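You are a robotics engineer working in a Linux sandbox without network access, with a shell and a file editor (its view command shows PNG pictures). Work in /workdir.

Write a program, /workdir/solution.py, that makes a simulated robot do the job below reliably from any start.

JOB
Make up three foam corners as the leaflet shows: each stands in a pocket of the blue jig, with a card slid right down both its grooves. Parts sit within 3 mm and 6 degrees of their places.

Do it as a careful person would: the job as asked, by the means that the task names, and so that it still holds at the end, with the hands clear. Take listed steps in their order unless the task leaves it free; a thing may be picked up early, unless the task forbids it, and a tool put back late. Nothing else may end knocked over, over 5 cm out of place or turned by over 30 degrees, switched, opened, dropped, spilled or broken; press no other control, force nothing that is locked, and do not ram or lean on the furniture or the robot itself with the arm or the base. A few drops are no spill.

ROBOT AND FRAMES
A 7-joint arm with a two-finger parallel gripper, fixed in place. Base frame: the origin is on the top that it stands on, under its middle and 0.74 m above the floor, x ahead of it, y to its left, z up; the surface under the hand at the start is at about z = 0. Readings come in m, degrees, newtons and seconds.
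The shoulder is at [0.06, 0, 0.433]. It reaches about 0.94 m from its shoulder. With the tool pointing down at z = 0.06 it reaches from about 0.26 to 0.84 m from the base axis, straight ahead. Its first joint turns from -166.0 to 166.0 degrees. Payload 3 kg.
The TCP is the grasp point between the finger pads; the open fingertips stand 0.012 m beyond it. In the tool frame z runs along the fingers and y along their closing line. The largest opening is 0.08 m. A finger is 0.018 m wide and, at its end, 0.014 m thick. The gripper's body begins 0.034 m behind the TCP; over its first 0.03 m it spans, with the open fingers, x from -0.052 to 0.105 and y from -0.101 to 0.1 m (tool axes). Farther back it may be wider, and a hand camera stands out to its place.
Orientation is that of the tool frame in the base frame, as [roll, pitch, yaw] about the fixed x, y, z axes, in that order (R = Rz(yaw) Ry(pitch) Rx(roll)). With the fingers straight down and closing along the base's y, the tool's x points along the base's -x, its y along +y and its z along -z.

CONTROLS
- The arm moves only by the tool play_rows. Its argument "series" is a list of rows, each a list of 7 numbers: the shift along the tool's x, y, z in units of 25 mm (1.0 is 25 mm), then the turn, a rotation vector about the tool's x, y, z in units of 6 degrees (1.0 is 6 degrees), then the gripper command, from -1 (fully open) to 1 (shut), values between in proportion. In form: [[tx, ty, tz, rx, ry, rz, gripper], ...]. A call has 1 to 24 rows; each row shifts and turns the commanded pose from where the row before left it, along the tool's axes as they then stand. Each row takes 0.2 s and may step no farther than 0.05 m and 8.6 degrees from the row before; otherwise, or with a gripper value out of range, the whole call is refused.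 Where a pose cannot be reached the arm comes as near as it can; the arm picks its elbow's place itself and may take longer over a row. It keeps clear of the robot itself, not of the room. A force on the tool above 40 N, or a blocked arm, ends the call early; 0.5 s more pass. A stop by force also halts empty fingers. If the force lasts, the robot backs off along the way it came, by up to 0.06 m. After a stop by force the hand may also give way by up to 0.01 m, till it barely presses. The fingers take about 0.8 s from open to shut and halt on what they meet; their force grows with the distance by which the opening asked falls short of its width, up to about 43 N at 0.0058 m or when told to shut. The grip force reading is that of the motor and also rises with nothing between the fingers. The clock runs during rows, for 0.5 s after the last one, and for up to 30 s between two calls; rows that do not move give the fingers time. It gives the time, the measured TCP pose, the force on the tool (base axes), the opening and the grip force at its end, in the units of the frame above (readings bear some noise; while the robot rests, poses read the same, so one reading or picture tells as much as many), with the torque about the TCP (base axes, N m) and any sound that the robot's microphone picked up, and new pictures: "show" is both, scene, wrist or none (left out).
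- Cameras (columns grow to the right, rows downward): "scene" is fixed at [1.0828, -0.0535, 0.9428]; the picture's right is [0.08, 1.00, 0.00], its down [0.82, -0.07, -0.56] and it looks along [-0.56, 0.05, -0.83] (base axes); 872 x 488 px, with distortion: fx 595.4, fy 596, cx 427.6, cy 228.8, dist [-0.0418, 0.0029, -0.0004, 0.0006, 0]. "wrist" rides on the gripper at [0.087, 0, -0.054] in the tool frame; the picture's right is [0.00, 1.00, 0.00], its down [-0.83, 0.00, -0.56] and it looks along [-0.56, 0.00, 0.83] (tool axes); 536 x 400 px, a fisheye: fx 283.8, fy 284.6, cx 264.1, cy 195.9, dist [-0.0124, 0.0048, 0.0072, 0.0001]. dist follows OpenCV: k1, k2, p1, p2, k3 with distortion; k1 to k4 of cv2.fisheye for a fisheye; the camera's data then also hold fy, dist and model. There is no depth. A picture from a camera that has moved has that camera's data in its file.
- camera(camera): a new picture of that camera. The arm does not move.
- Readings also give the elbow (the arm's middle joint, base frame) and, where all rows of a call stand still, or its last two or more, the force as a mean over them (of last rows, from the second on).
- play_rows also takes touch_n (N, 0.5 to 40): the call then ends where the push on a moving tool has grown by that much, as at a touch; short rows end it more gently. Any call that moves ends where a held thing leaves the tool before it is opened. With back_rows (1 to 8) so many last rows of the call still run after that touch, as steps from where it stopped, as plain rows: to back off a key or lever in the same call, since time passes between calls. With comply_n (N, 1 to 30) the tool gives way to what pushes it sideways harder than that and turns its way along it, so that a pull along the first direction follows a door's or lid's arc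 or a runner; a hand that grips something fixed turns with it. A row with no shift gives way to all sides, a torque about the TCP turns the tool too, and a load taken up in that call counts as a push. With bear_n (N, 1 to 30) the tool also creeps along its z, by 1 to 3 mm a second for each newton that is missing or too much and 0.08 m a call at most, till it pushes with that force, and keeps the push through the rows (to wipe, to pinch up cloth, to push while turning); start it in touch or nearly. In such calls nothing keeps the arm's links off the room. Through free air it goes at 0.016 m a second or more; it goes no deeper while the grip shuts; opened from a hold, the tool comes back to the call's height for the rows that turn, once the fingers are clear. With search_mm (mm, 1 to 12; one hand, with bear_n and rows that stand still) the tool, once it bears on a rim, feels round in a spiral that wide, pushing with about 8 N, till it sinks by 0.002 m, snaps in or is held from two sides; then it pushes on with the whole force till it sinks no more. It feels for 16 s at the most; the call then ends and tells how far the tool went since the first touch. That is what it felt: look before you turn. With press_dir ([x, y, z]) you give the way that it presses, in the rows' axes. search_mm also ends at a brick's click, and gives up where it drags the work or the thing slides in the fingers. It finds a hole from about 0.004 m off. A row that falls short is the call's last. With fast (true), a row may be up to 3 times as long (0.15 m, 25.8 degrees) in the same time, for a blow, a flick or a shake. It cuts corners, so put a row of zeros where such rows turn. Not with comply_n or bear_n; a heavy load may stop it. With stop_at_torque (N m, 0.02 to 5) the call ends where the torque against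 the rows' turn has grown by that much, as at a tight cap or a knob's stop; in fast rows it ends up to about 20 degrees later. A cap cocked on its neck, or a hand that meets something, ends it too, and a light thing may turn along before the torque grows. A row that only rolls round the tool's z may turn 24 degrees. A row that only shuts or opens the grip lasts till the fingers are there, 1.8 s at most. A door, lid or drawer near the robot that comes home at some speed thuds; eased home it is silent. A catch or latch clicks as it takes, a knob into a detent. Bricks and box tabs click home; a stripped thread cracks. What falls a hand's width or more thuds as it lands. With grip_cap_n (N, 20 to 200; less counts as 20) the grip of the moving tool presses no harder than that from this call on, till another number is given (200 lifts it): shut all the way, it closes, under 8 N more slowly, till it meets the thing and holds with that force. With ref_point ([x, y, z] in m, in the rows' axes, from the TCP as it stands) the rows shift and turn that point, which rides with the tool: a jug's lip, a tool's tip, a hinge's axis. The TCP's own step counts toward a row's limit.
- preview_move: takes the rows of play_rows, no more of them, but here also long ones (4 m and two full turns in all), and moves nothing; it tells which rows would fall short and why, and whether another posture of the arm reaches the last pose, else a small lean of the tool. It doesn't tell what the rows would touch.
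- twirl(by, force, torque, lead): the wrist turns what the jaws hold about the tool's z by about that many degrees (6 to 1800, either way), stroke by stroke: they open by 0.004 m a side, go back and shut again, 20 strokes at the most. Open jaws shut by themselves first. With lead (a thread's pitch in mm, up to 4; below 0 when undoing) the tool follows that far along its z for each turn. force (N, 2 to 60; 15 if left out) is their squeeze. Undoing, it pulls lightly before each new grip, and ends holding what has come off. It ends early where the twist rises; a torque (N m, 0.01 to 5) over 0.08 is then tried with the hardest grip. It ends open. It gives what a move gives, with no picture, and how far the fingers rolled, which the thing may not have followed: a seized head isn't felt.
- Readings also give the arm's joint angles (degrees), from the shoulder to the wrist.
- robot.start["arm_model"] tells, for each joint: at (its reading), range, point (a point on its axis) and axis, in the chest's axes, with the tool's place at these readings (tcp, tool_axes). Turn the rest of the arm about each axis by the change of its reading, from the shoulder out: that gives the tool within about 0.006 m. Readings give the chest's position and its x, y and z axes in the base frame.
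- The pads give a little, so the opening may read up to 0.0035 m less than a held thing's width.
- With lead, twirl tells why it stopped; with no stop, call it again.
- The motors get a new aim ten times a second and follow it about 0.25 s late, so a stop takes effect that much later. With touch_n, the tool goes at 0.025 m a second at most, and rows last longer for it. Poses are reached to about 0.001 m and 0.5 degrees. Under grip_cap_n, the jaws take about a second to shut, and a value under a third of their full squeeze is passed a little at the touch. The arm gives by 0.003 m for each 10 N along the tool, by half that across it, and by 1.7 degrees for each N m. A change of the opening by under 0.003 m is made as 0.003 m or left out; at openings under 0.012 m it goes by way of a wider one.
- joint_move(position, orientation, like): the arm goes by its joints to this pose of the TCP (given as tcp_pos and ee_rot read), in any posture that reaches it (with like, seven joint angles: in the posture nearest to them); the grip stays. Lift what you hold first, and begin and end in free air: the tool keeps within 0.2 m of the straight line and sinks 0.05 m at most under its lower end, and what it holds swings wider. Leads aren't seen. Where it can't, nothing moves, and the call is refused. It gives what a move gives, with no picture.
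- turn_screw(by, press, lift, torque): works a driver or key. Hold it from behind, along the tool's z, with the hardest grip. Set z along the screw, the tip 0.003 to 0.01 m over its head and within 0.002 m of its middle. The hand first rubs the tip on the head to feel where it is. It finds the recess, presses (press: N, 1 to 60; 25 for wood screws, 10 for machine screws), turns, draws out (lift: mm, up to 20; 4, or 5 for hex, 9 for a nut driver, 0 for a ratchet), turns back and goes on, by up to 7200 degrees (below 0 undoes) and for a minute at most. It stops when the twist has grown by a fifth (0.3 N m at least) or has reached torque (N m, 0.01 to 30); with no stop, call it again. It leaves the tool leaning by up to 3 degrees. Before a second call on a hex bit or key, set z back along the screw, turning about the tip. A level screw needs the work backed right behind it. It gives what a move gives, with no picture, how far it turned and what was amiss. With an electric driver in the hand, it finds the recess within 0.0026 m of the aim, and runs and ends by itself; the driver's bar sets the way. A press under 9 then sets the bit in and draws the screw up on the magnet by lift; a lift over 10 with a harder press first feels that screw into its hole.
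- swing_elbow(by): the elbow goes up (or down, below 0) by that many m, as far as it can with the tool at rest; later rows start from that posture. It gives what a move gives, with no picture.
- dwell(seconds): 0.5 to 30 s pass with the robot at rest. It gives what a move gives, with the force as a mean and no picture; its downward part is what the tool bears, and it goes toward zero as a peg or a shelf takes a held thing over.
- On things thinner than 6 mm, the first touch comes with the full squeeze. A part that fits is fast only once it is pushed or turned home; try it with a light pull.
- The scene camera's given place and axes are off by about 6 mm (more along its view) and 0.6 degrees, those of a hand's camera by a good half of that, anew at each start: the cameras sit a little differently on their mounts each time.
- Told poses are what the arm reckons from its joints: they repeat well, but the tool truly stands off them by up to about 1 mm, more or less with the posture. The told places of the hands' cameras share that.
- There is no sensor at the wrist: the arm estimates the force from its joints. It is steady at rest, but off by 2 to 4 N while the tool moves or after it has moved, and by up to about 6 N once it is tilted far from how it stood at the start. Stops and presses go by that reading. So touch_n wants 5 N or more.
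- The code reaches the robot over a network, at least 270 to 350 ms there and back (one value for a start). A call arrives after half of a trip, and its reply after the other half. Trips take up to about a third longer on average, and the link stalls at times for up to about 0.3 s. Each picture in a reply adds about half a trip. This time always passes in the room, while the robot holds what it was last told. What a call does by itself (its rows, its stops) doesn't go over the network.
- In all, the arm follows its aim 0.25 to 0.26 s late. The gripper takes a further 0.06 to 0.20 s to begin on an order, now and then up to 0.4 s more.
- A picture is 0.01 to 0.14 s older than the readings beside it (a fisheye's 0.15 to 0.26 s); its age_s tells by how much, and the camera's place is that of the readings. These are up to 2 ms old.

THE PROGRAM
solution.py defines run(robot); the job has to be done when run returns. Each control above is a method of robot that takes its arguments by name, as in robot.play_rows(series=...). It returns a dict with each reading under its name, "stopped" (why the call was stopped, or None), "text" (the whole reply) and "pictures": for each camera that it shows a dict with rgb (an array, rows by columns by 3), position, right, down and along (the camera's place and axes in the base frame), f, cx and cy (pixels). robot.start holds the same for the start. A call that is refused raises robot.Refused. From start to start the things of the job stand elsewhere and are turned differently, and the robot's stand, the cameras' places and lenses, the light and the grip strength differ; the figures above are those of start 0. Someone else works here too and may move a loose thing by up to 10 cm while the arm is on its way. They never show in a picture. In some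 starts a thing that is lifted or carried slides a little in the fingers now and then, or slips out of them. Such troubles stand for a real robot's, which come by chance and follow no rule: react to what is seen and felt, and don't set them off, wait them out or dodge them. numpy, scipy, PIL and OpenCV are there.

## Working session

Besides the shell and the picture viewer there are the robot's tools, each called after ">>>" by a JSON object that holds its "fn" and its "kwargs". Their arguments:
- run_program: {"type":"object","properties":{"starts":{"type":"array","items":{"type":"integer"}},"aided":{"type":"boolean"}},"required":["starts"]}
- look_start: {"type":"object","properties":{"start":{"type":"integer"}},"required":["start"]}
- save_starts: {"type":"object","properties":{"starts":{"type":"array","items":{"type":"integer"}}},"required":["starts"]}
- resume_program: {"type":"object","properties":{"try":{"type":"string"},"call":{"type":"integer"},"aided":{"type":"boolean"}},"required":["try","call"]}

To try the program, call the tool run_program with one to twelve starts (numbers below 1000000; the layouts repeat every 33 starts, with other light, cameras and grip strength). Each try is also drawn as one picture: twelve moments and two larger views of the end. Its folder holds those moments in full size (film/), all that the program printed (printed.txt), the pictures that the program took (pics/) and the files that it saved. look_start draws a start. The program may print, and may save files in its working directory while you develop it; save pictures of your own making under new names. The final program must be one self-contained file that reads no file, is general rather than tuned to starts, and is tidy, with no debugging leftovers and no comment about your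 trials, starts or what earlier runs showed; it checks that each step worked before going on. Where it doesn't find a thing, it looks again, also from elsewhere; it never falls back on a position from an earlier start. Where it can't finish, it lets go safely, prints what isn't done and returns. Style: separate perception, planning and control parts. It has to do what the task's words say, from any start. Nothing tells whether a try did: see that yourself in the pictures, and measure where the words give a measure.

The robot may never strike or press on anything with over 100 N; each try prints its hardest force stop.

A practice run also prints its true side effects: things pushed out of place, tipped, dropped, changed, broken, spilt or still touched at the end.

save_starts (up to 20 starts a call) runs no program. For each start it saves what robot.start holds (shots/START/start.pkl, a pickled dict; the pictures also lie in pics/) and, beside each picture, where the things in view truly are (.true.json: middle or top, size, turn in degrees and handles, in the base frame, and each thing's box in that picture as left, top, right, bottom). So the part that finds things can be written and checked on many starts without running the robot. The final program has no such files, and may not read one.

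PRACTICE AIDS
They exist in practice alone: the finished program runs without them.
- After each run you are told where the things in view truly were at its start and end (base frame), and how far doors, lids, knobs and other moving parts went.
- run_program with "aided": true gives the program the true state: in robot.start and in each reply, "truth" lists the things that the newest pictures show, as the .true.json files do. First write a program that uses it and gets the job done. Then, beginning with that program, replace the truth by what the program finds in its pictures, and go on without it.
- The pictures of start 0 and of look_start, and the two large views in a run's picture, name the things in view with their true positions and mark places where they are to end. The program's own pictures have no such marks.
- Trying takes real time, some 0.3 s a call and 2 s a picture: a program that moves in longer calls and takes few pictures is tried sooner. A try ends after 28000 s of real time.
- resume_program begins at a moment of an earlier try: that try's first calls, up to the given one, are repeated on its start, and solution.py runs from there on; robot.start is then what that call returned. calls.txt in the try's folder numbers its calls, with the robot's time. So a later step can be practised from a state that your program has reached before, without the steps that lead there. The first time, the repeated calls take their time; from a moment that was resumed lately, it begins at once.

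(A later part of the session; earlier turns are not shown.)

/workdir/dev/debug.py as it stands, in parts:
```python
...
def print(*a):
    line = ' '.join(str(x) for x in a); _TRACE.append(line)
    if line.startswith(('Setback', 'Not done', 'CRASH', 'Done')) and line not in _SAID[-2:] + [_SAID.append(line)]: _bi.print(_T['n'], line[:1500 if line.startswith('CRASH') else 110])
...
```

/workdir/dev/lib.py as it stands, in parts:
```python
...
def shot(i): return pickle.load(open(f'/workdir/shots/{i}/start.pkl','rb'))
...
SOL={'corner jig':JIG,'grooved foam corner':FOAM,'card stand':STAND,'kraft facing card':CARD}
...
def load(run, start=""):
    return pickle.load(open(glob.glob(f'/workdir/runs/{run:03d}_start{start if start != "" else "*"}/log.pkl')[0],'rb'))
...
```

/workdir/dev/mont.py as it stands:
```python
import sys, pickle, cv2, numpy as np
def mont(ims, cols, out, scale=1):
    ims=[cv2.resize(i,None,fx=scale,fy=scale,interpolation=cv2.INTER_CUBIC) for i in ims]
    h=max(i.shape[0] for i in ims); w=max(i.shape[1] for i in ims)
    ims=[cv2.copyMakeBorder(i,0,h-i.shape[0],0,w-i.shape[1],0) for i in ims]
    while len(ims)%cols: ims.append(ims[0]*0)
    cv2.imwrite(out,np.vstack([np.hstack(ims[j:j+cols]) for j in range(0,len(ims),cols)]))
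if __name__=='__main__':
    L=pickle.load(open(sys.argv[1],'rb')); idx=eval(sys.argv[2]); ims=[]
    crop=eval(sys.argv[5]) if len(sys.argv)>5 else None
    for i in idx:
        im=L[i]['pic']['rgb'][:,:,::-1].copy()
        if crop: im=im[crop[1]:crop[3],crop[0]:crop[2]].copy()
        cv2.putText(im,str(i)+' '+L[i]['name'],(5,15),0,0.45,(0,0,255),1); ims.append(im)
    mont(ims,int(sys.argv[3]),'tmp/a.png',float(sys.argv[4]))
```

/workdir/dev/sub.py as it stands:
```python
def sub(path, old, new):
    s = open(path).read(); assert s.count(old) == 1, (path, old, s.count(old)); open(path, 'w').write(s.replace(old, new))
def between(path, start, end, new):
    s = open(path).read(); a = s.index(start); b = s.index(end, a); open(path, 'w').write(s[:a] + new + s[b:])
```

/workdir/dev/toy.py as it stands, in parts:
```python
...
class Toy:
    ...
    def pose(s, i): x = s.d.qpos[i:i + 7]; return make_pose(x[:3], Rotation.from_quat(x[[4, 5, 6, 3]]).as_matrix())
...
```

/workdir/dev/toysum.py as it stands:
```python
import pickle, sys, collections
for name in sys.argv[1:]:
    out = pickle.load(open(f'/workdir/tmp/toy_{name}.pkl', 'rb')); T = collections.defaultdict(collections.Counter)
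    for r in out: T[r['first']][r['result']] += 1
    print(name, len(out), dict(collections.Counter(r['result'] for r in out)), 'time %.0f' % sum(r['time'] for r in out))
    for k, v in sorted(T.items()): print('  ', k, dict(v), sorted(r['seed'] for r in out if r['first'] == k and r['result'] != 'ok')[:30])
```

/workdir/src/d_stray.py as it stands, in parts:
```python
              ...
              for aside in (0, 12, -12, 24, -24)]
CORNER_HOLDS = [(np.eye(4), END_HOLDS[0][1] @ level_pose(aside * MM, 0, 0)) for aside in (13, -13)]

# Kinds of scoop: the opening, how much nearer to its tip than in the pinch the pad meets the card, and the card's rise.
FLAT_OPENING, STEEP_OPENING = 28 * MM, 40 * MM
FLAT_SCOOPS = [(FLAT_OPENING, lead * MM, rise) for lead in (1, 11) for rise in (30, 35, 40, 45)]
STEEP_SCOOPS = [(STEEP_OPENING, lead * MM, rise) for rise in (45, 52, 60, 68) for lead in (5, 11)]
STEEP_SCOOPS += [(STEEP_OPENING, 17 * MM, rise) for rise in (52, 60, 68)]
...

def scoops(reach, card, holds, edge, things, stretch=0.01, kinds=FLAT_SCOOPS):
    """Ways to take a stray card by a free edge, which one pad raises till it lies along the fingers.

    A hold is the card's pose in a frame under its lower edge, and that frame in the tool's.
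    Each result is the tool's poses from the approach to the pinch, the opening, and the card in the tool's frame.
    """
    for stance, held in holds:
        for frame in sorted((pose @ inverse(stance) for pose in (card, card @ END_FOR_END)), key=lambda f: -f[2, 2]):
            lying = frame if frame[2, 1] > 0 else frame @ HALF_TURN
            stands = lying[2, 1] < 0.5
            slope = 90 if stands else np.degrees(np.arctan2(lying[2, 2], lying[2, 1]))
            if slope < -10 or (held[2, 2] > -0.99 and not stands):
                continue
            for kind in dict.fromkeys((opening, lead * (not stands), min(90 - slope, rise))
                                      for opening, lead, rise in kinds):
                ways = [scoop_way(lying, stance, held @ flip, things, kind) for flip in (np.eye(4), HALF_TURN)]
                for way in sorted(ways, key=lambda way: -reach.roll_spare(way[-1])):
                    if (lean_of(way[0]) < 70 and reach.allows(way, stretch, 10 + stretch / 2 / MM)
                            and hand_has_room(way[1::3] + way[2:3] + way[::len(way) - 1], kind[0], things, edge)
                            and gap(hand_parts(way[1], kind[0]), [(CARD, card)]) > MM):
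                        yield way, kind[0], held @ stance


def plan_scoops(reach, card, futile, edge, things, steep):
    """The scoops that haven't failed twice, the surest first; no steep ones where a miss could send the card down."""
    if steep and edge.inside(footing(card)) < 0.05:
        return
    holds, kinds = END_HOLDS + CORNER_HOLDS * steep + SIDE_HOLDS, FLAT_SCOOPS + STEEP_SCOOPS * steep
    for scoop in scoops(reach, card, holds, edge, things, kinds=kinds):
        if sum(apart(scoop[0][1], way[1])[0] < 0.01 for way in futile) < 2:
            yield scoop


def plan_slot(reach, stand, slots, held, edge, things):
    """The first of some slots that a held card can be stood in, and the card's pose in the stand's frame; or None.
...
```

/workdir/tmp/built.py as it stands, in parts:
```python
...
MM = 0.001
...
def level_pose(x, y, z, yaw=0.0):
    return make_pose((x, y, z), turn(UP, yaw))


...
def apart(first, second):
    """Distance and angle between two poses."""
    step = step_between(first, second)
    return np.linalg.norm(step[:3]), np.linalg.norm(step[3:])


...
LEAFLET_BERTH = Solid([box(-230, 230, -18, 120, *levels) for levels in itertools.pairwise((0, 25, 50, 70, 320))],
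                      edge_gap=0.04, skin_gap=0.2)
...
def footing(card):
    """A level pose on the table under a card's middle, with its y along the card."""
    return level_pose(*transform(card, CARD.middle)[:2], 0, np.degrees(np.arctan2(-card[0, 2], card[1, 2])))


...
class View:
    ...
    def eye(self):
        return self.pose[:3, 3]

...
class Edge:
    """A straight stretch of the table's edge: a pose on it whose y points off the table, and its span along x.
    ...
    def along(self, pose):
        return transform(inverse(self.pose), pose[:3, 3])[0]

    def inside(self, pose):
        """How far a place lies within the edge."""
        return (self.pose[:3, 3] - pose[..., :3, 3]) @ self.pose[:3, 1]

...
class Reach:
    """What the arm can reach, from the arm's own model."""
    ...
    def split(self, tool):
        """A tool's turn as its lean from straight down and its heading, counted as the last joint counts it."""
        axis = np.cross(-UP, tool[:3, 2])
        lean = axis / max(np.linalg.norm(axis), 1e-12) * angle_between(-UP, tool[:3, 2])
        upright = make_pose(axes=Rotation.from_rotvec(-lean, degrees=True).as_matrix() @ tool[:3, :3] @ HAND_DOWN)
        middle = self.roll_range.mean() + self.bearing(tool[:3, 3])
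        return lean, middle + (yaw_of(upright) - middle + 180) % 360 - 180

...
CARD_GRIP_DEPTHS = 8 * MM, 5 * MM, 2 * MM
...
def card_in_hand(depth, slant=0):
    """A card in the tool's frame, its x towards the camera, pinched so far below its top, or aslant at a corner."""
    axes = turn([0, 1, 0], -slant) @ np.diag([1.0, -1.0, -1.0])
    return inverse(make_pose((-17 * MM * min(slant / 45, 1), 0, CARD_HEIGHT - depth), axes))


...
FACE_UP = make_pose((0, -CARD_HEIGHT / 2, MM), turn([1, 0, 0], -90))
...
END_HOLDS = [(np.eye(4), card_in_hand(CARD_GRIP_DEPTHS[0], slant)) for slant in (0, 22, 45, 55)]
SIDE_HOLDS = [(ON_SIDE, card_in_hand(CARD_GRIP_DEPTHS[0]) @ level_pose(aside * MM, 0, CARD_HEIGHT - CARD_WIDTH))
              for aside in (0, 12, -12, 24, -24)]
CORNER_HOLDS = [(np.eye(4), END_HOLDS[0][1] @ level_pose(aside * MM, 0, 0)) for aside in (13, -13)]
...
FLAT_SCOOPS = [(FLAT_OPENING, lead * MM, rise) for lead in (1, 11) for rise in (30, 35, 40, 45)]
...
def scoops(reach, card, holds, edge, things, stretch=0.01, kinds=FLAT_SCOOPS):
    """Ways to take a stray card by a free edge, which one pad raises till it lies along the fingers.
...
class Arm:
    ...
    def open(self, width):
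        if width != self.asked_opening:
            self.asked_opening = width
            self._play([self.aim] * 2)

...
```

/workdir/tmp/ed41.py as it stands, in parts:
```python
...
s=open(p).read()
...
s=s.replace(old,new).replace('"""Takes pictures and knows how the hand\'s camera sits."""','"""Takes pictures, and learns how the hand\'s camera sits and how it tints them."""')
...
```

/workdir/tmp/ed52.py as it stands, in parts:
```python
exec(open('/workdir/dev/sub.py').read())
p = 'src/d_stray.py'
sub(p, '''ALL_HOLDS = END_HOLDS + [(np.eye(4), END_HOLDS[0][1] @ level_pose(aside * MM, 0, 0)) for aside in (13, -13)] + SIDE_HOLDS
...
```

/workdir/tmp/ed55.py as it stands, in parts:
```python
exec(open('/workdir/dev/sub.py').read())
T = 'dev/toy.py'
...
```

```bash
cd /workdir && grep -vE "^[0-9]+ [0-9]+s |VIEW|locate|find |held card|OFFSET|grasp|preview" runs/070_start8/trace.txt | cut -c1-150 | head -120; grep -n "passed its limit" runs/070_start8/trace.txt runs/070_start1/trace.txt | cut -c1-220
```

```text
   calibrated [-2.5 -4.9 -5.7] [-0.0, 0.01, 0.04] (549.7 -54.0 0.0 y-134.2 t0.1)  err [ 0.7 -0.   0. ] -0.2
Setback DROP foam [ 692. -242.  147.]
Setback: stopped in row 4: the held thing left the tool; the commanded pose is now the measured one.
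Done foam v3/12 0.88 [ 674. -265.   56.] t0 n90 [([882, -252, 57], 7)]
Setback: the card has slid in the fingers.
Done INJECTED 2 pocket 2
Setback DROP card [ 476. -153.  225.]
Setback: the held thing left the tool (injected).
Done card v3/26 0.90 [ 521. -129.   31.] t89 n1 
Done nudge0 L0 [ 478. -103.   23.] > [ 507. -131.] 0 0s
Done card v3/29 0.91 [ 565. -153.    9.] t90 n20 
Done None 1s
Done make_room False [369. 111.]
Done restock False
Setback DROP card [520.  93. 224.]
Setback: stopped in row 11: the held thing left the tool; the commanded pose is now the measured one.
Done card v3/34 0.91 [528.  58.  10.] t82 n9 
Done nudge0 L0 [521.  -4.  23.] > [520.  46.] 0 3s
Done card v3/37 0.91 [527.  65.   9.] t97 n8 
Done None 4s
Done make_room False [369. 111.]
Done restock False
Done card v3/44 0.89 [527.  65.   9.] t83 n9 
Done None 5s
Done make_room False [386. 129.]
Done restock False
Done card v3/58 0.91 [528.  65.   9.] t83 n8 
Done None 3s
Done make_room False [385. 129.]
Done restock False
Done card v3/65 0.90 [528.  65.   9.] t83 n8 
Done None 7s
Done make_room False [420. 172.]
Done restock False
Setback DROP card [457.  79. 224.]
Setback: stopped in row 13: the held thing left the tool; the commanded pose is now the measured one.
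Done card v3/70 0.91 [509. 148.  17.] t111 n22 
Done nudge0 L0 [482. 110.  15.] > [505. 143.] 0 1s
Done card v3/73 0.92 [531. 174.  16.] t69 n22 
Done scoop SIDE o28 lean 60 slant 90 True w0.4
Done card v3/77 0.90 [491. 189.  27.] t90 n85 [([565, -153, 8], 90), ([528, 65, 8], 83), ([491, 189, 31], 90)]
Done scoop end o28 lean 36 slant 55 True w1.5
Done restock True
Setback: the card has slid in the fingers.
Done card v3/83 0.90 [527.  64.   9.] t84 n7 
Done nudge0 L0 [483.  48.   9.] > [518.  83.] 0 2s
Done card v3/86 0.90 [558.  81.  10.] t97 n11 
Done nudge0 L0 [508.  59.   9.] > [574. 127.] 0 4s
Done card v3/89 0.90 [565.  85.  10.] t97 n12 
Done None 5s
Done make_room False [413. 183.]
Done restock False
Done card v3/108 0.91 [565.  85.  10.] t83 n11 
Done None 6s
Done make_room True [314. 282.]
Done card v3/111 0.91 [565.  85.  10.] t97 n10 
Done None 6s
Done make_room False [314. 282.]
Done nudge0 L0 [514.  63.   9.] > [573. 124.] 0 9s
Done card v3/114 0.88 [588.  90.  10.] t89 n20 
Done None 1s
Done make_room False [314. 282.]
Done None 1s
Done card v3/121 0.92 [588.  90.  11.] t88 n23 
Done nudge0 L0 [653. 107.  23.] > [613. 107.] 0 1s
Done card v3/124 0.91 [580.  93.  10.] t90 n22 
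Done nudge0 L0 [645. 110.  23.] > [605. 109.] 0 1s
Done card v3/127 0.91 [567.  94.   9.] t90 n21 
Done nudge0 L0 [608.  71.  23.] > [579.  99.] 0 1s
Done card v3/130 0.92 [567.  94.  10.] t90 n21 
Done nudge0 L0 [632. 107.  23.] > [592. 107.] 0 1s
Done card v3/133 0.92 [564.  94.   9.] t90 n18 
Done nudge0 L0 [511.  59.   9.] > [551. 103.] 0 1s
Done card v3/136 0.92 [571. 105.   8.] t90 n17 
Done nudge0 L0 [530.  60.   9.] > [557.  89.] 0 0s
Done card v3/139 0.92 [592. 133.   8.] t91 n18 
Done nudge0 L0 [620. 106.  23.] > [592. 133.] 0 0s
Done card v3/142 0.93 [592. 133.   8.] t89 n17 
Done nudge0 L0 [634. 177.  12.] > [607. 148.] 0 1s
Done card v3/145 0.81 [568. 108.   2.] t89 n2 
Done nudge22 L15 [530.  69.  11.] > [579. 119.] 0 3s
Done card v3/148 0.90 [611. 154.   1.] t89 n2 
Done nudge0 L0 [646. 121.   9.] > [530. 231.] 0 3s
Done card v3/151 0.91 [501. 259.   1.] t91 n1 
Done scoop end o28 lean 51 slant 0 True w0.7
Done restock True
   stray None 3 [([566, -156, 8], 90)]
   stray None 4 [([566, -156, 8], 90)]
   stray None 5 [([566, -156, 8], 90)]
   stray None 6 [([566, -156, 8], 90)]
Done restock False
   stray None 3 [([566, -156, 8], 90)]
   stray None 4 [([566, -156, 8], 90)]
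   stray None 5 [([566, -156, 8], 90)]
   stray None 6 [([566, -156, 8], 90)]
   stray None 3 [([566, -156, 8], 90)]
   stray None 4 [([566, -156, 8], 90)]
   stray None 5 [([566, -156, 8], 90)]
   stray None 6 [([566, -156, 8], 90)]
   stray None 3 [([566, -156, 8], 90)]
   stray None 4 [([566, -156, 8], 90)]
   stray None 5 [([566, -156, 8], 90)]
   stray None 6 [([566, -156, 8], 90)]
Done card v3/192 0.90 [ 566. -156.    8.] t90 n18 
Done nudge0 L0 [ 538. -213.    9.] > [ 590. -152.] 0 1s
Done card v3/195 0.87 [608. -97.   1.] t89 n1 
Done None 3s
Done make_room False [314. 282.]
Done None 3s
Done card v3/202 0.74 [608. -98.   6.] t89 n14 [([608, -98, 1], 90)]
Done None 0s
Done make_room False [314. 282.]
Done None 0s
Done card v3/209 0.76 [608. -98.   6.] t91 n15 [([608, -98, 1], 90)]
Done None 0s
Done make_room False [314. 282.]
Done None 0s
Done card v3/216 0.76 [608. -98.   6.] t89 n13 [([608, -98, 1], 90)]
Done None 3s
Done make_room False [314. 282.]
runs/070_start8/trace.txt:659:405 925s creep<nudge<try_nudge n10 p[520.1  71.4  12.6] r[-179.8, 0.1, 135.9] w0.0 F[0.9, -0.5, 0.0] q[ 18  45  -4 131  33   4  27] STOP stopped in row 3: the force on the tool passed its li
runs/070_start8/trace.txt:962:601 1419s creep<nudge<try_nudge n6 p[522.3  72.9  12.3] r[-179.8, -0.1, 137.6] w0.0 F[-0.1, -1.8, -0.5] q[ 10  45   0 133   3   3  49] STOP stopped in row 3: the force on the tool passed its
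runs/070_start8/trace.txt:998:627 1495s feel<nudge<try_nudge n21 p[620.4 105.9  42.3] r[-179.8, 0.2, -44.2] w0.0 F[-0.8, -1.6, 2.5] q[  -2   48   10  115  -22   19 -110] STOP stopped in row 20: the force on the tool pass
runs/070_start8/trace.txt:1518:962 2349s creep<nudge<try_nudge n5 p[ 573.6 -144.5   12.5] r[-179.8, -0.1, 147.9] w0.0 F[0.5, -2.8, 2.2] q[-10  49  -4 120  13  12   7] STOP stopped in row 2: the force on the tool passed i
runs/070_start1/trace.txt:249:142 351s feel<nudge<try_nudge n5 p[386.2 330.4  26.9] r[-179.8, 0.0, -55.0] w0.0 F[0.1, 0.2, -0.1] q[ 39  42   2 134 -23   4 -62] STOP stopped in row 4: the force on the tool passed its limi
```

```bash
cd /workdir && sed -n 1,95p tmp/src_ctx16/d_stray.py; grep -n "def juts_well" -A8 tmp/src_ctx16/d_stray.py
```

```text
# ---- Taking up a stray card ----------------------------------------------------------

SCOOP_OPENING, SCOOP_ANGLES = 28 * MM, (30, 35, 40, 45)
HALF_TURN = level_pose(0, 0, 0, 180)
END_FOR_END = turn_about(CARD.middle, [0, 1, 0], 180)
FACE_UP = make_pose((0, -CARD_HEIGHT / 2, MM), turn([1, 0, 0], -90))
ON_SIDE = make_pose(CARD_WIDTH / 2 * UP, turn([0, 1, 0], 90)) @ make_pose(-CARD.middle)
END_HOLDS = [(np.eye(4), card_in_hand(CARD_GRIP_DEPTHS[0], slant)) for slant in (0, 22, 45, 55)]
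SIDE_HOLDS = [(ON_SIDE, card_in_hand(CARD_GRIP_DEPTHS[0]) @ level_pose(aside * MM, 0, CARD_HEIGHT - CARD_WIDTH))
              for aside in (0, 12, -12, 24, -24)]


def stands_at(card, place):
    """Whether a card stands at a place, whichever way round or up."""
    offset = transform(inverse(place), transform(card, CARD.middle)) - CARD.middle
    return np.all(np.abs(offset) < np.array([5, 2, 4]) * MM) and min(np.abs(np.diag(card.T @ place)[1:3])) > 0.99


def scoop_way(reach, lying, height, held, edge, things, stretch):
    """Ways of the tool to raise a lying card about the x of a frame, by its edge so far along z, and pinch it there."""
    steep = lying[2, 1] < 0.5
    slope = 90 if steep else np.degrees(np.arctan2(lying[2, 2], lying[2, 1]))
    if slope < -10 or (held[2, 2] > -0.99 and not steep):
        return
    rises = sorted({min(90 - slope, angle) for angle in SCOOP_ANGLES})
    for lead, rise in itertools.product((MM, 11 * MM)[:2 - steep], rises):
        raised = lying @ make_pose(axes=turn([1, 0, 0], -rise))
        stages = [(angle, -1.5 * MM) for angle in np.arange(0, rise - 12, 6)]
        shifts = [transform(lying, turn([1, 0, 0], -angle) @ UP * (height + room))
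                  - transform(raised, [0, -SCOOP_OPENING / 2, height - lead * (1 - angle / rise)])
                  for angle, room in [(0, 5 * MM)] * bool(stages) + stages]
        for tool in sorted((raised @ flip @ inverse(held) for flip in (np.eye(4), HALF_TURN)),
                           key=lambda pose: -reach.roll_spare(pose)):
            way = [shifted(tool, shift) for shift in shifts] + [tool]
            way.insert(0, backed_off(way[0], 0.03))
            if (lean_of(tool) < 70 and reach.allows(way, stretch, 10 + stretch / 2 / MM)
                    and hand_has_room(way[2::3] + way[:2] + way[-1:], SCOOP_OPENING, things, edge)):
                yield way


def scoops(reach, card, holds, edge, things, stretch=0.01):
    """Ways to take a stray card by a free edge, which one pad raises till it lies along the fingers.

    A hold is the card's pose in a frame under its lower edge, and that frame in the tool's.
    Each result is the tool's poses from the approach to the pinch, and the card in the tool's frame.
    """
    for stance, held in holds:
        frames = [pose @ inverse(stance) for pose in (card, card @ END_FOR_END)]
        for frame in sorted(frames, key=lambda frame: -frame[2, 2]):
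            lying, height = frame if frame[2, 1] > 0 else frame @ HALF_TURN, 2 * transform(stance, CARD.middle)[2]
            for way in scoop_way(reach, lying, height, held, edge, things, stretch):
                yield way, held @ stance


def plan_slot(reach, stand, slots, held, edge, things):
    """The first of some slots that a held card can be stood in, and the card's pose in the stand's frame; or None.

    A card that is held by its side is stood on its other side, where it can then be taken by an end.
    """
    upright = abs(held[2, 2]) > 0.3
    for slot in slots:
        places = [SLOTS[slot] @ flip @ (np.eye(4) if upright else ON_SIDE) for flip in (np.eye(4), HALF_TURN)]
        for place in sorted(places, key=lambda place: -reach.roll_spare(stand @ place @ inverse(held))):
            tool = stand @ place @ inverse(held)
            if (reach.allows([tool]) and hand_has_room([tool], 10 * MM, things, edge, 0.0)
                    and (upright or any(scoops(reach, stand @ place, END_HOLDS, edge, things, 0.02)))):
                return slot, place
    return None


# ---- Pushing a stray card to where it can be taken up --------------------------------

SKIM = 3 * MM  # fingertips planned so high over a surface are let down till they touch it
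SHOVE_HEIGHTS = np.array([3, 9, 17, 27, 33, 46, 60]) * MM
JUTTING = 15 * MM  # a card whose middle lies nearer than this to the table's edge juts over it
PUSH_STEP, PUSH_RADII, MOST_PLACES = 5 * MM, (0.262, 0.755), 1200
ROOMY = 45 * MM  # with this much room round a card the hand can push it almost any way
CARD_SWAY = 26 * MM  # a push this far off its middle turns a card as much as it slides it
CARD_RIM = np.linspace(CARD_OUTLINE, np.roll(CARD_OUTLINE, -1, axis=0), 8).reshape(-1, 3)
CARD_RIM_NORMALS = np.tile([-UP, [1, 0, 0], UP, [-1, 0, 0]], (8, 1))
LYING_CARD = transform(FACE_UP, CARD_RIM[np.arange(len(CARD_RIM)) % 8 < 4]) * [0.88, 0.92, 1]


class Relief:
    """Charts of the table: how high the things stand over each spot, and how far from them it lies."""

    CELL = 2 * MM

    def __init__(self, things):
        self.tops = np.zeros(self._cells(WORKSPACE[1])[::-1] + 1, np.float32)
        parts = [transform(pose, [[*xy, z] for xy in outline for z in levels])
                 for solid, pose in things + ROBOT_BODY for outline, *levels in solid.prisms]
        for corners in sorted(parts, key=lambda corners: corners[:, 2].max()):
            cv2.fillConvexPoly(self.tops, cv2.convexHull(self._cells(corners)), corners[:, 2].max())
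286:def juts_well(reach, place, edge, things):
287-    """Whether a card that juts over the table's edge at a place, or a little less, could well be scooped up."""
288-    card = shifted(place, -3 * MM * edge.pose[:3, 1]) @ FACE_UP
289-    return (abs(place[:3, 1] @ edge.pose[:3, 1]) > 0.75
290-            and edge.span[0] + 0.04 < edge.along(place) < edge.span[1] - 0.04
291-            and any(scoops(reach, card, END_HOLDS, edge, things, 0.022)))
292-
293-
294-def is_new(way, futile):
```

```bash
cd /workdir && for f in runs/0[3-7]*/trace.txt; do grep -H -B8 "^Done scoop" $f | grep -E "Done (card|scoop)" | sed 's/runs\///; s/\/trace.txt//' | cut -c1-110; done 2>/dev/null | grep -A0 "Done scoop" | awk '{print}' | tail -150 | awk '{k=$NF; printf "%s | ", $0; if (NR%2==0) print ""}'
```

```text
048_start26:Done scoop lean 51 slant 0 | -- | 
048_start8:Done scoop lean 46 slant 0 | -- | 
048_start8:Done scoop lean 46 slant 0 | -- | 
048_start8:Done scoop lean 51 slant 0 | -- | 
048_start8:Done scoop lean 61 slant 0 | -- | 
052_start14:Done scoop lean 65 slant 0 | -- | 
052_start14:Done scoop lean 51 slant 0 | -- | 
052_start14:Done scoop lean 55 slant 0 | -- | 
052_start20:Done scoop lean 56 slant 0 | -- | 
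052_start20:Done scoop lean 23 slant 0 | -- | 
052_start26:Done scoop lean 51 slant 0 | -- | 
052_start26:Done scoop lean 46 slant 0 | -- | 
053_start14:Done scoop lean 3 slant 0 | -- | 
053_start26:Done scoop lean 36 slant 0 | -- | 
053_start26:Done scoop lean 46 slant 0 | -- | 
054_start1:Done scoop lean 56 slant 0 | -- | 
054_start12:Done scoop lean 50 slant 0 | -- | 
054_start12:Done scoop lean 50 slant 0 | -- | 
054_start18:Done scoop lean 3 slant 0 | -- | 
054_start18:Done scoop lean 3 slant 0 | -- | 
054_start22:Done scoop lean 45 slant 0 | -- | 
054_start22:Done scoop lean 44 slant 90 | -- | 
054_start22:Done scoop lean 20 slant 90 | -- | 
054_start22:Done scoop lean 50 slant 0 | -- | 
054_start5:Done scoop lean 46 slant 0 | -- | 
054_start5:Done scoop lean 45 slant 0 | -- | 
054_start9:Done scoop lean 37 slant 0 | -- | 
054_start9:Done scoop lean 46 slant 0 | -- | 
055_start105:Done scoop lean 45 slant 0 | -- | 
055_start112:Done scoop lean 0 slant 90 | -- | 
055_start112:Done scoop lean 35 slant 55 | -- | 
056_start18:Done scoop lean 61 slant 0 | -- | 
056_start18:Done scoop lean 53 slant 90 | -- | 
056_start18:Done scoop lean 35 slant 55 | -- | 
056_start20:Done scoop lean 61 slant 0 | -- | 
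056_start20:Done scoop lean 56 slant 0 | -- | 
056_start8:Done scoop lean 56 slant 0 | -- | 
056_start8:Done scoop lean 46 slant 0 | -- | 
056_start9:Done scoop lean 33 slant 90 | -- | 
056_start9:Done scoop lean 46 slant 0 | -- | 
056_start9:Done scoop lean 3 slant 90 | -- | 
056_start9:Done scoop lean 0 slant 90 | -- | 
056_start9:Done scoop lean 3 slant 90 | -- | 
056_start9:Done scoop lean 2 slant 90 | -- | 
056_start9:Done scoop lean 2 slant 90 | -- | 
056_start9:Done scoop lean 3 slant 90 | -- | 
056_start9:Done scoop lean 1 slant 90 | -- | 
056_start9:Done scoop lean 0 slant 90 | -- | 
057_start10:Done scoop lean 46 slant 0 | -- | 
057_start10:Done scoop lean 46 slant 0 | -- | 
057_start12:Done scoop lean 1 slant 0 | -- | 
057_start12:Done scoop lean 45 slant 90 | -- | 
057_start12:Done scoop lean 35 slant 55 | -- | 
057_start14:Done scoop lean 56 slant 0 | -- | 
057_start22:Done scoop lean 50 slant 0 | -- | 
066_start8:Done scoop lean 47 slant 90 | -- | 
066_start8:Done scoop lean 35 slant 55 | -- | 
068_start125:Done scoop lean 46 slant 0 | 069_start12:Done scoop end o40 lean 5 slant 0 False w0.0 | 
069_start12:Done scoop end o28 lean 45 slant 0 True w1.4 | 069_start17:Done scoop end o28 lean 50 slant 0 True w0.6 | 
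069_start17:Done scoop SIDE o28 lean 25 slant 90 True w1.5 | 069_start17:Done scoop SIDE o28 lean 1 slant 90 True w1.5 | 
069_start17:Done scoop end o28 lean 35 slant 55 True w1.5 | 069_start17:Done scoop end o40 lean 0 slant 0 False w0.0 | 
069_start17:Done scoop SIDE o40 lean 37 slant 90 False w0.0 | 069_start21:Done scoop end o40 lean 38 slant 0 True w0.7 | 
069_start21:Done scoop end o28 lean 3 slant 0 True w1.5 | 069_start21:Done scoop SIDE o28 lean 43 slant 90 True w0.7 | 
069_start21:Done scoop end o28 lean 35 slant 55 True w1.5 | 069_start26:Done scoop end o40 lean 42 slant 0 False w0.0 | 
069_start26:Done scoop end o28 lean 46 slant 0 True w0.9 | 069_start26:Done scoop end o28 lean 4 slant 0 True w1.5 | 
-- | 069_start26:Done scoop end o28 lean 52 slant 0 True w1.5 | 
069_start5:Done scoop end o40 lean 19 slant 0 False w0.0 | 069_start8:Done scoop end o28 lean 45 slant 0 True w0.7 | 
069_start8:Done scoop SIDE o28 lean 36 slant 90 True w1.5 | 069_start8:Done scoop SIDE o28 lean 2 slant 90 True w1.5 | 
069_start8:Done scoop end o28 lean 35 slant 55 True w1.5 | 069_start8:Done scoop end o28 lean 51 slant 0 True w1.5 | 
069_start8:Done scoop end o28 lean 0 slant 0 True w0.7 | 070_start1:Done scoop end o40 lean 31 slant 0 False w0.0 | 
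070_start1:Done scoop end o40 lean 10 slant 0 False w0.0 | 070_start1:Done scoop end o40 lean 11 slant 0 False w0.0 | 
070_start1:Done scoop end o28 lean 45 slant 0 False w0.0 | 070_start5:Done scoop end o28 lean 46 slant 0 True w1.4 | 
070_start5:Done scoop end o28 lean 1 slant 0 True w1.4 | 070_start5:Done scoop end o28 lean 45 slant 0 True w0.5 | 
070_start8:Done scoop SIDE o28 lean 60 slant 90 True w0.4 | 070_start8:Done scoop end o28 lean 36 slant 55 True w1.5 | 
070_start8:Done scoop end o28 lean 51 slant 0 True w0.7 | 070_start8:Done scoop end o28 lean 45 slant 0 True w0.7 | 
```

```bash
cd /workdir && python3 - <<'EOF'
import glob, re
for f in sorted(glob.glob('runs/0[4-7]*/trace.txt')):
    L = open(f).read().split('\n'); out = []
    for i, l in enumerate(L):
        if ' pinch<take<scoop' in l:
            w = re.search(r' w([\d.-]+)', l).group(1)
            feel = next((x for x in L[i - 1:i - 6:-1] if ' feel<scoop' in x), None)
            if not feel: continue
            p = [float(x) for x in re.search(r'p\[([^\]]*)\]', feel).group(1).split()]
            q = [float(x) for x in re.search(r'p\[([^\]]*)\]', l).group(1).split()]
            if p[2] < 16: out.append('%s(z%.0f>%.0f)' % (w, p[2], q[2]))
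    if out: print(f.split('/')[1], *out)
EOF
```

```text
069_start12 1.4(z5>53)
069_start17 0.6(z6>49)
069_start21 1.1(z13>34)
069_start26 1.2(z6>52)
069_start8 0.7(z5>54) 1.5(z6>48)
070_start1 0.0(z14>54)
070_start5 1.3(z6>54) 1.0(z6>54)
070_start8 0.7(z7>49) 0.7(z7>55)
```

```bash
cd /workdir && grep -h -A9 -E "open<scoop" runs/057_start10/trace.txt | cut -c1-150 | head -30; python3 - <<'EOF'
import glob, re
for f in sorted(glob.glob('runs/0[4-6]*/trace.txt')):
    L = open(f).read().split('\n'); out = []
    for i, l in enumerate(L):
        if re.search(r' pinch<take<(new|scoop|try|retr|restock)', l):
            w = re.search(r' w([\d.-]+)', l).group(1)
            feel = next((x for x in L[i - 1:i - 6:-1] if ' feel<' in x), None)
            if not feel: continue
            p = [float(x) for x in re.search(r'p\[([^\]]*)\]', feel).group(1).split()]
            q = [float(x) for x in re.search(r'p\[([^\]]*)\]', l).group(1).split()]
            if p[2] < 16: out.append('%s(z%.0f>%.0f)' % (w, p[2], q[2]))
    if out: print(f.split('/')[1], *out)
EOF
```

```text
147 379s open<scoop_card<try_scoop n2 p[186.5 550.9 209.9] r[-179.9, -4.4, 170.6] w28.1 F[2.2, 1.0, 0.3] q[ 83  23  -6 124  12  35  76]  stops so far:
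148 384s move<travel<scoop_card n24 p[216.4 581.9 194. ] r[150.5, -22.0, -18.7] w28.1 F[0.9, 0.8, 1.5] q[ 70  48  13  81 -23  87 -65]  stops so far: 1
149 388s move<travel<scoop_card n12 p[224.1 591.1  27.4] r[134.3, 0.1, 16.4] w28.1 F[1.4, -0.5, 0.5] q[  74   82   14   46  -32   97 -106]  stops so f
150 390s feel<scoop_card<try_scoop n8 p[230.8 569.7   5.8] r[134.3, 0.1, 16.4] w28.1 F[0.4, -0.8, 0.9] q[  71   79   14   56  -33   91 -104]  stops so
151 395s move<scoop_card<try_scoop n20 p[236.  551.8  52.5] r[134.3, 0.1, 16.4] w28.1 F[1.5, 0.3, 0.6] q[  68   68   16   70  -33   89 -102]  stops so
152 397s pinch<take<pinch_card n2 p[236.  551.9  53.3] r[133.9, 0.1, 16.5] w0.7 F[1.8, 0.7, 2.9] q[  68   68   16   70  -33   89 -102]  stops so far: 
153 398s move<scoop_card<try_scoop n3 p[230.6 568.6  70.5] r[134.3, 0.2, 16.5] w0.4 F[2.9, 0.3, 1.4] q[  69   69   16   66  -32   92 -103]  stops so f
154 400s move<scoop_card<try_scoop n5 p[230.9 568.3 177.8] r[134.3, 0.2, 16.5] w0.4 F[2.0, 0.7, -1.0] q[  69   55   16   74  -30   98 -105]  stops so 
155 403s move<travel<return_card n12 p[114.4 394.4 189.2] r[-179.8, -0.2, 6.6] w0.4 F[1.1, 0.8, 1.0] q[ 51   7  29 156 -12  18 -96]  stops so far: 1, 
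156 404s raise_elbow<travel<return_card n0 p[114.6 394.5 189.2] r[-179.9, -0.1, 6.6] w0.4 F[0.6, 0.8, 1.2] q[ 51   7  29 156 -12  18 -96]  out of reac
--
463 1062s open<scoop_card<try_scoop n2 p[142.6 535.8 210.2] r[180.0, -4.1, 174.7] w28.1 F[1.4, 1.2, 0.6] q[ 84  20  -3 129   9  32  78]  stops so far:
464 1068s move<travel<scoop_card n24 p[189.  576.4 193.3] r[144.1, -16.0, -12.8] w28.1 F[2.4, 0.6, 0.6] q[ 69  50  16  79 -21  92 -71]  stops so far: 
465 1071s move<travel<scoop_card n9 p[195.8 582.3  33.6] r[134.3, 0.5, 9.6] w28.1 F[1.2, 2.7, 1.0] q[ 73  79  16  52 -28  97 -99]  stops so far: 1, th
466 1073s feel<scoop_card<try_scoop n8 p[199.5 560.4  12.6] r[134.4, 0.5, 9.6] w28.1 F[2.0, 2.1, -0.6] q[ 70  76  16  60 -29  91 -97]  stops so far: 1
467 1078s move<scoop_card<try_scoop n20 p[204.3 535.4  52.8] r[134.4, 0.5, 9.6] w28.1 F[1.3, 1.3, -0.7] q[ 67  65  18  76 -29  88 -95]  stops so far: 
468 1080s pinch<take<pinch_card n2 p[204.7 535.5  53.2] r[134.2, 0.4, 9.6] w0.4 F[2.0, 1.1, 2.2] q[ 67  66  18  76 -29  88 -95]  stops so far: 1, the 
469 1081s move<scoop_card<try_scoop n3 p[201.5 552.8  70.3] r[134.4, 0.5, 9.6] w0.4 F[2.4, 0.6, -1.7] q[ 68  66  18  71 -28  92 -96]  stops so far: 1,
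470 1083s move<scoop_card<try_scoop n5 p[201.5 552.  177.7] r[134.4, 0.5, 9.6] w0.4 F[1.6, 0.7, -0.2] q[ 66  53  20  78 -26  98 -97]  stops so far: 1,
471 1087s move<travel<return_card n12 p[ 66.9 477.7 189.3] r[179.7, 0.0, 5.6] w0.4 F[1.9, 1.4, 1.2] q[ 57  18  29 141 -21  25 -82]  stops so far: 1, t
472 1088s raise_elbow<travel<return_card n0 p[ 67.1 477.4 189.3] r[179.7, 0.0, 5.6] w0.4 F[1.4, 1.3, 2.0] q[ 57  18  29 141 -20  25 -82]  out of reach
069_start12 1.4(z5>53)
069_start17 0.6(z6>49)
069_start21 1.1(z13>34)
069_start26 1.2(z6>52)
069_start8 0.7(z5>54) 1.5(z6>48)
```

```bash
cd /workdir && cat > tmp/t14.py <<'EOF'
exec(open('/workdir/dev/lib.py').read())
L = load(70, 1); R = Reach(shot(1))
N = dict(SOL); N[None] = LEAFLET_BERTH
card, fut, ed, things = L[101]['plan']; edge = Edge.__new__(Edge); edge.__dict__.update(ed); things = [(N[n], p) for n, p in things]
c98 = [f['pose'] for f in L[98]['fits'] if f['name'].startswith('kraft')][-1]
for c in (c98, card):
    print('inside', edge.inside(footing(c)), footing(c)[:3, 1] @ edge.pose[:3, 1])
    for name, holds in (('end', END_HOLDS), ('corner', CORNER_HOLDS), ('c20', [(np.eye(4), END_HOLDS[0][1] @ level_pose(a * MM, 0, 0)) for a in (20, -20)]), ('side', SIDE_HOLDS)):
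        for kind in FLAT_SCOOPS:
            n = list(scoops(R, c, holds, edge, things, kinds=[kind]))
            if n: print('  ', name, kind, len(n))
EOF
python3 tmp/t14.py; python3 dev/toysum.py l
```

```text
inside 0.016561313481481488 0.7260856106085863
   end (0.028, 0.011, 45) 2
   corner (0.028, 0.001, 30) 2
   corner (0.028, 0.001, 35) 2
   corner (0.028, 0.001, 40) 2
   corner (0.028, 0.001, 45) 2
   corner (0.028, 0.011, 30) 2
   corner (0.028, 0.011, 35) 2
   corner (0.028, 0.011, 40) 2
   corner (0.028, 0.011, 45) 2
   c20 (0.028, 0.001, 30) 2
   c20 (0.028, 0.001, 35) 2
   c20 (0.028, 0.001, 40) 2
   c20 (0.028, 0.001, 45) 2
   c20 (0.028, 0.011, 30) 2
   c20 (0.028, 0.011, 35) 2
   c20 (0.028, 0.011, 40) 2
   c20 (0.028, 0.011, 45) 2
inside 0.021220325765311358 -0.7021004699151445
   corner (0.028, 0.011, 30) 2
   corner (0.028, 0.011, 35) 2
   corner (0.028, 0.011, 40) 2
   corner (0.028, 0.011, 45) 2
   c20 (0.028, 0.001, 30) 2
   c20 (0.028, 0.001, 35) 2
   c20 (0.028, 0.001, 40) 2
   c20 (0.028, 0.001, 45) 2
   c20 (0.028, 0.011, 30) 2
   c20 (0.028, 0.011, 35) 2
   c20 (0.028, 0.011, 40) 2
   c20 (0.028, 0.011, 45) 2Traceback (most recent call last):
  File "/workdir/dev/toysum.py", line 3, in <module>
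    out = pickle.load(open(f'/workdir/tmp/toy_{name}.pkl', 'rb')); T = collections.defaultdict(collections.Counter)
                      ~~~~^^^^^^^^^^^^^^^^^^^^^^^^^^^^^^^^^^^^^^
FileNotFoundError: [Errno 2] No such file or directory: '/workdir/tmp/toy_l.pkl'
```

```bash
cd /workdir && cat tmp/l.out | tail; ps aux | grep toyrun | head; cat > tmp/t15.py <<'EOF'
exec(open('/workdir/dev/lib.py').read())
L = load(70, 1); R = Reach(shot(1))
card, fut, ed, things = L[101]['plan']; edge = Edge.__new__(Edge); edge.__dict__.update(ed)
a = edge.along(footing(card))
for yaw in (0, 15, 30, 40, 50, 60, 70, 80, 90):
    out = []
    for inside in (10, 13, 16, 19, 22, 25, 28):
        c = edge.pose @ level_pose(a, -inside * MM, 0, yaw) @ FACE_UP; s = ''
        for name, holds in (('E', END_HOLDS), ('C', CORNER_HOLDS), ('S', SIDE_HOLDS)):
            d = next((k for k in FLAT_SCOOPS if any(scoops(R, c, holds, edge, [], kinds=[k]))), None)
            s += '--- ' if d is None else (name if d[1] < 0.005 else name.lower()) + '%d ' % d[2]
        out.append(s)
    print('%2d' % yaw, '| '.join(out))
EOF
python3 tmp/t15.py
```

```text
agent    26501  0.0  0.1   5260  4220 ?        S    00:13   0:00 sh -c python3 dev/toyrun.py l "$(cat tmp/flat.txt)"; PATCH=tmp/p_noguide.py python3 dev/toyrun.py m "$(cat tmp/flat.txt)"
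agent    27152  0.0  0.0   4320  2664 ?        S    00:14   0:00 grep toyrun
 0 --- --- --- | --- --- --- | --- C45 --- | --- C45 --- | E45 C45 --- | e45 c45 --- | e45 c45 --- 
15 E40 C40 S45 | E40 C40 S45 | E40 C40 s45 | E40 C40 --- | e40 C40 --- | e40 c40 --- | e45 c40 --- 
30 E30 C35 --- | E30 C30 --- | E40 C30 --- | e30 C30 --- | e35 C40 --- | --- c30 --- | --- c30 --- 
40 E30 C30 --- | E45 C30 --- | e30 C30 --- | --- C30 --- | --- c30 --- | --- c30 --- | --- --- --- 
50 e30 C30 --- | e40 C30 --- | --- C30 --- | --- c30 --- | --- c30 --- | --- --- --- | --- --- --- 
60 --- C30 --- | --- C30 --- | --- c30 --- | --- --- --- | --- --- --- | --- --- --- | --- --- --- 
70 --- C30 --- | --- c30 --- | --- --- --- | --- --- --- | --- --- --- | --- --- --- | --- --- --- 
80 --- --- --- | --- --- --- | --- --- --- | --- --- --- | --- --- --- | --- --- --- | --- --- --- 
90 --- --- s45 | --- --- s45 | --- --- --- | --- --- --- | --- --- --- | --- --- --- | --- --- --- 
```

```bash
cd /workdir && pkill -f toyrun.py; sleep 1; pkill -f toyrun.py; cat > tmp/ed56.py <<'EOF'
exec(open('/workdir/dev/sub.py').read())
p = 'src/d_stray.py'
sub(p, '''END_HOLDS = [(np.eye(4), card_in_hand(CARD_GRIP_DEPTHS[0], slant)) for slant in (0, 22, 45, 55)]
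''', '''END_HOLDS = [(np.eye(4), card_in_hand(CARD_GRIP_DEPTHS[0], slant) @ level_pose(aside * MM, 0, 0))
             for slant, aside in ((0, 0), (22, 0), (45, 0), (55, 0), (0, 13), (0, -13))]
''')
sub(p, '''CORNER_HOLDS = [(np.eye(4), END_HOLDS[0][1] @ level_pose(aside * MM, 0, 0)) for aside in (13, -13)]
''', '')
sub(p, '''FLAT_SCOOPS = [(FLAT_OPENING, lead * MM, rise) for lead in (1, 11) for rise in (30, 35, 40, 45)]
''', '''DEEP_SCOOPS, SHALLOW_SCOOPS = ([(FLAT_OPENING, lead * MM, rise) for rise in (30, 35, 40, 45)] for lead in (1, 11))
''')
sub(p, "stretch=0.01, kinds=FLAT_SCOOPS):", "stretch=0.01, kinds=DEEP_SCOOPS):")
between(p, "    holds, kinds = END_HOLDS + CORNER_HOLDS", "def plan_slot(", '''    for holds, kinds in itertools.product((END_HOLDS, SIDE_HOLDS), [STEEP_SCOOPS] if steep else FLAT_SCOOPS):
        for scoop in scoops(reach, card, holds, edge, things, kinds=kinds):
            if sum(apart(scoop[0][1], way[1])[0] < 0.01 for way in futile) < 2:
                yield scoop


''')
sub(p, "[STEEP_SCOOPS] if steep else FLAT_SCOOPS):", "ranks):")
sub(p, '''        return
    for holds, kinds in''', '''        return
    ranks = [STEEP_SCOOPS] if steep else [DEEP_SCOOPS, SHALLOW_SCOOPS]
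    for holds, kinds in''')
sub(p, "edge.pose[:3, 1]) > 0.75\n", "edge.pose[:3, 1]) > 0.64\n")
EOF
python3 tmp/ed56.py; sed -n 1,75p src/d_stray.py; grep -n FLAT_SCOOPS src/*.py dev/*.py
```

```text
# ---- Taking up a stray card ----------------------------------------------------------

HALF_TURN = level_pose(0, 0, 0, 180)
END_FOR_END = turn_about(CARD.middle, [0, 1, 0], 180)
FACE_UP = make_pose((0, -CARD_HEIGHT / 2, MM), turn([1, 0, 0], -90))
ON_SIDE = make_pose(CARD_WIDTH / 2 * UP, turn([0, 1, 0], 90)) @ make_pose(-CARD.middle)
END_HOLDS = [(np.eye(4), card_in_hand(CARD_GRIP_DEPTHS[0], slant) @ level_pose(aside * MM, 0, 0))
             for slant, aside in ((0, 0), (22, 0), (45, 0), (55, 0), (0, 13), (0, -13))]
SIDE_HOLDS = [(ON_SIDE, card_in_hand(CARD_GRIP_DEPTHS[0]) @ level_pose(aside * MM, 0, CARD_HEIGHT - CARD_WIDTH))
              for aside in (0, 12, -12, 24, -24)]

# Kinds of scoop: the opening, how much nearer to its tip than in the pinch the pad meets the card, and the card's rise.
FLAT_OPENING, STEEP_OPENING = 28 * MM, 40 * MM
DEEP_SCOOPS, SHALLOW_SCOOPS = ([(FLAT_OPENING, lead * MM, rise) for rise in (30, 35, 40, 45)] for lead in (1, 11))
STEEP_SCOOPS = [(STEEP_OPENING, lead * MM, rise) for rise in (45, 52, 60, 68) for lead in (5, 11)]
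STEEP_SCOOPS += [(STEEP_OPENING, 17 * MM, rise) for rise in (52, 60, 68)]


def stands_at(card, place):
    """Whether a card stands at a place, whichever way round or up."""
    offset = transform(inverse(place), transform(card, CARD.middle)) - CARD.middle
    return np.all(np.abs(offset) < np.array([5, 4, 9]) * MM) and min(np.abs(np.diag(card.T @ place)[1:3])) > 0.99


def room_under(card, things):
    """How far a card can sink till it meets a thing or the table."""
    points, height = transform(card, CARD.edge_points), max(lowest(CARD, card), 0)
    return next((depth for depth in np.arange(0, height, 2 * MM) if gap_from(points - (depth + MM) * UP, things) < 0),
                height)


def scoop_way(lying, stance, held, things, kind):
    """The tool's poses that raise a lying card about the x of a frame under its far edge, which sinks where it can."""
    opening, lead, rise = kind
    height, raised = 2 * transform(stance, CARD.middle)[2], lying @ make_pose(axes=turn([1, 0, 0], -rise))
    sink = room_under(raised @ stance, things) * UP * (rise > 0)
    stages = [(angle, -1.5 * MM) for angle in np.arange(0, rise - np.degrees(0.6 * opening / CARD_HEIGHT), 6)]
    shifts = [transform(lying, turn([1, 0, 0], -angle) @ UP * (height + room)) - sink * angle / rise
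              - transform(raised, [0, -opening / 2, height - lead])
              for angle, room in [(0, 5 * MM)] * bool(stages) + stages]
    way = [shifted(raised @ inverse(held), shift) for shift in [*shifts, -sink]]
    return [backed_off(way[0], 0.03), *way]


def scoops(reach, card, holds, edge, things, stretch=0.01, kinds=DEEP_SCOOPS):
    """Ways to take a stray card by a free edge, which one pad raises till it lies along the fingers.

    A hold is the card's pose in a frame under its lower edge, and that frame in the tool's.
    Each result is the tool's poses from the approach to the pinch, the opening, and the card in the tool's frame.
    """
    for stance, held in holds:
        for frame in sorted((pose @ inverse(stance) for pose in (card, card @ END_FOR_END)), key=lambda f: -f[2, 2]):
            lying = frame if frame[2, 1] > 0 else frame @ HALF_TURN
            stands = lying[2, 1] < 0.5
            slope = 90 if stands else np.degrees(np.arctan2(lying[2, 2], lying[2, 1]))
            if slope < -10 or (held[2, 2] > -0.99 and not stands):
                continue
            for kind in dict.fromkeys((opening, lead * (not stands), min(90 - slope, rise))
                                      for opening, lead, rise in kinds):
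                ways = [scoop_way(lying, stance, held @ flip, things, kind) for flip in (np.eye(4), HALF_TURN)]
                for way in sorted(ways, key=lambda way: -reach.roll_spare(way[-1])):
                    if (lean_of(way[0]) < 70 and reach.allows(way, stretch, 10 + stretch / 2 / MM)
                            and hand_has_room(way[1::3] + way[2:3] + way[::len(way) - 1], kind[0], things, edge)
                            and gap(hand_parts(way[1], kind[0]), [(CARD, card)]) > MM):
                        yield way, kind[0], held @ stance


def plan_scoops(reach, card, futile, edge, things, steep):
    """The scoops that haven't failed twice, the surest first; no steep ones where a miss could send the card down."""
    if steep and edge.inside(footing(card)) < 0.05:
        return
    ranks = [STEEP_SCOOPS] if steep else [DEEP_SCOOPS, SHALLOW_SCOOPS]
    for holds, kinds in itertools.product((END_HOLDS, SIDE_HOLDS), ranks):
        for scoop in scoops(reach, card, holds, edge, things, kinds=kinds):
```

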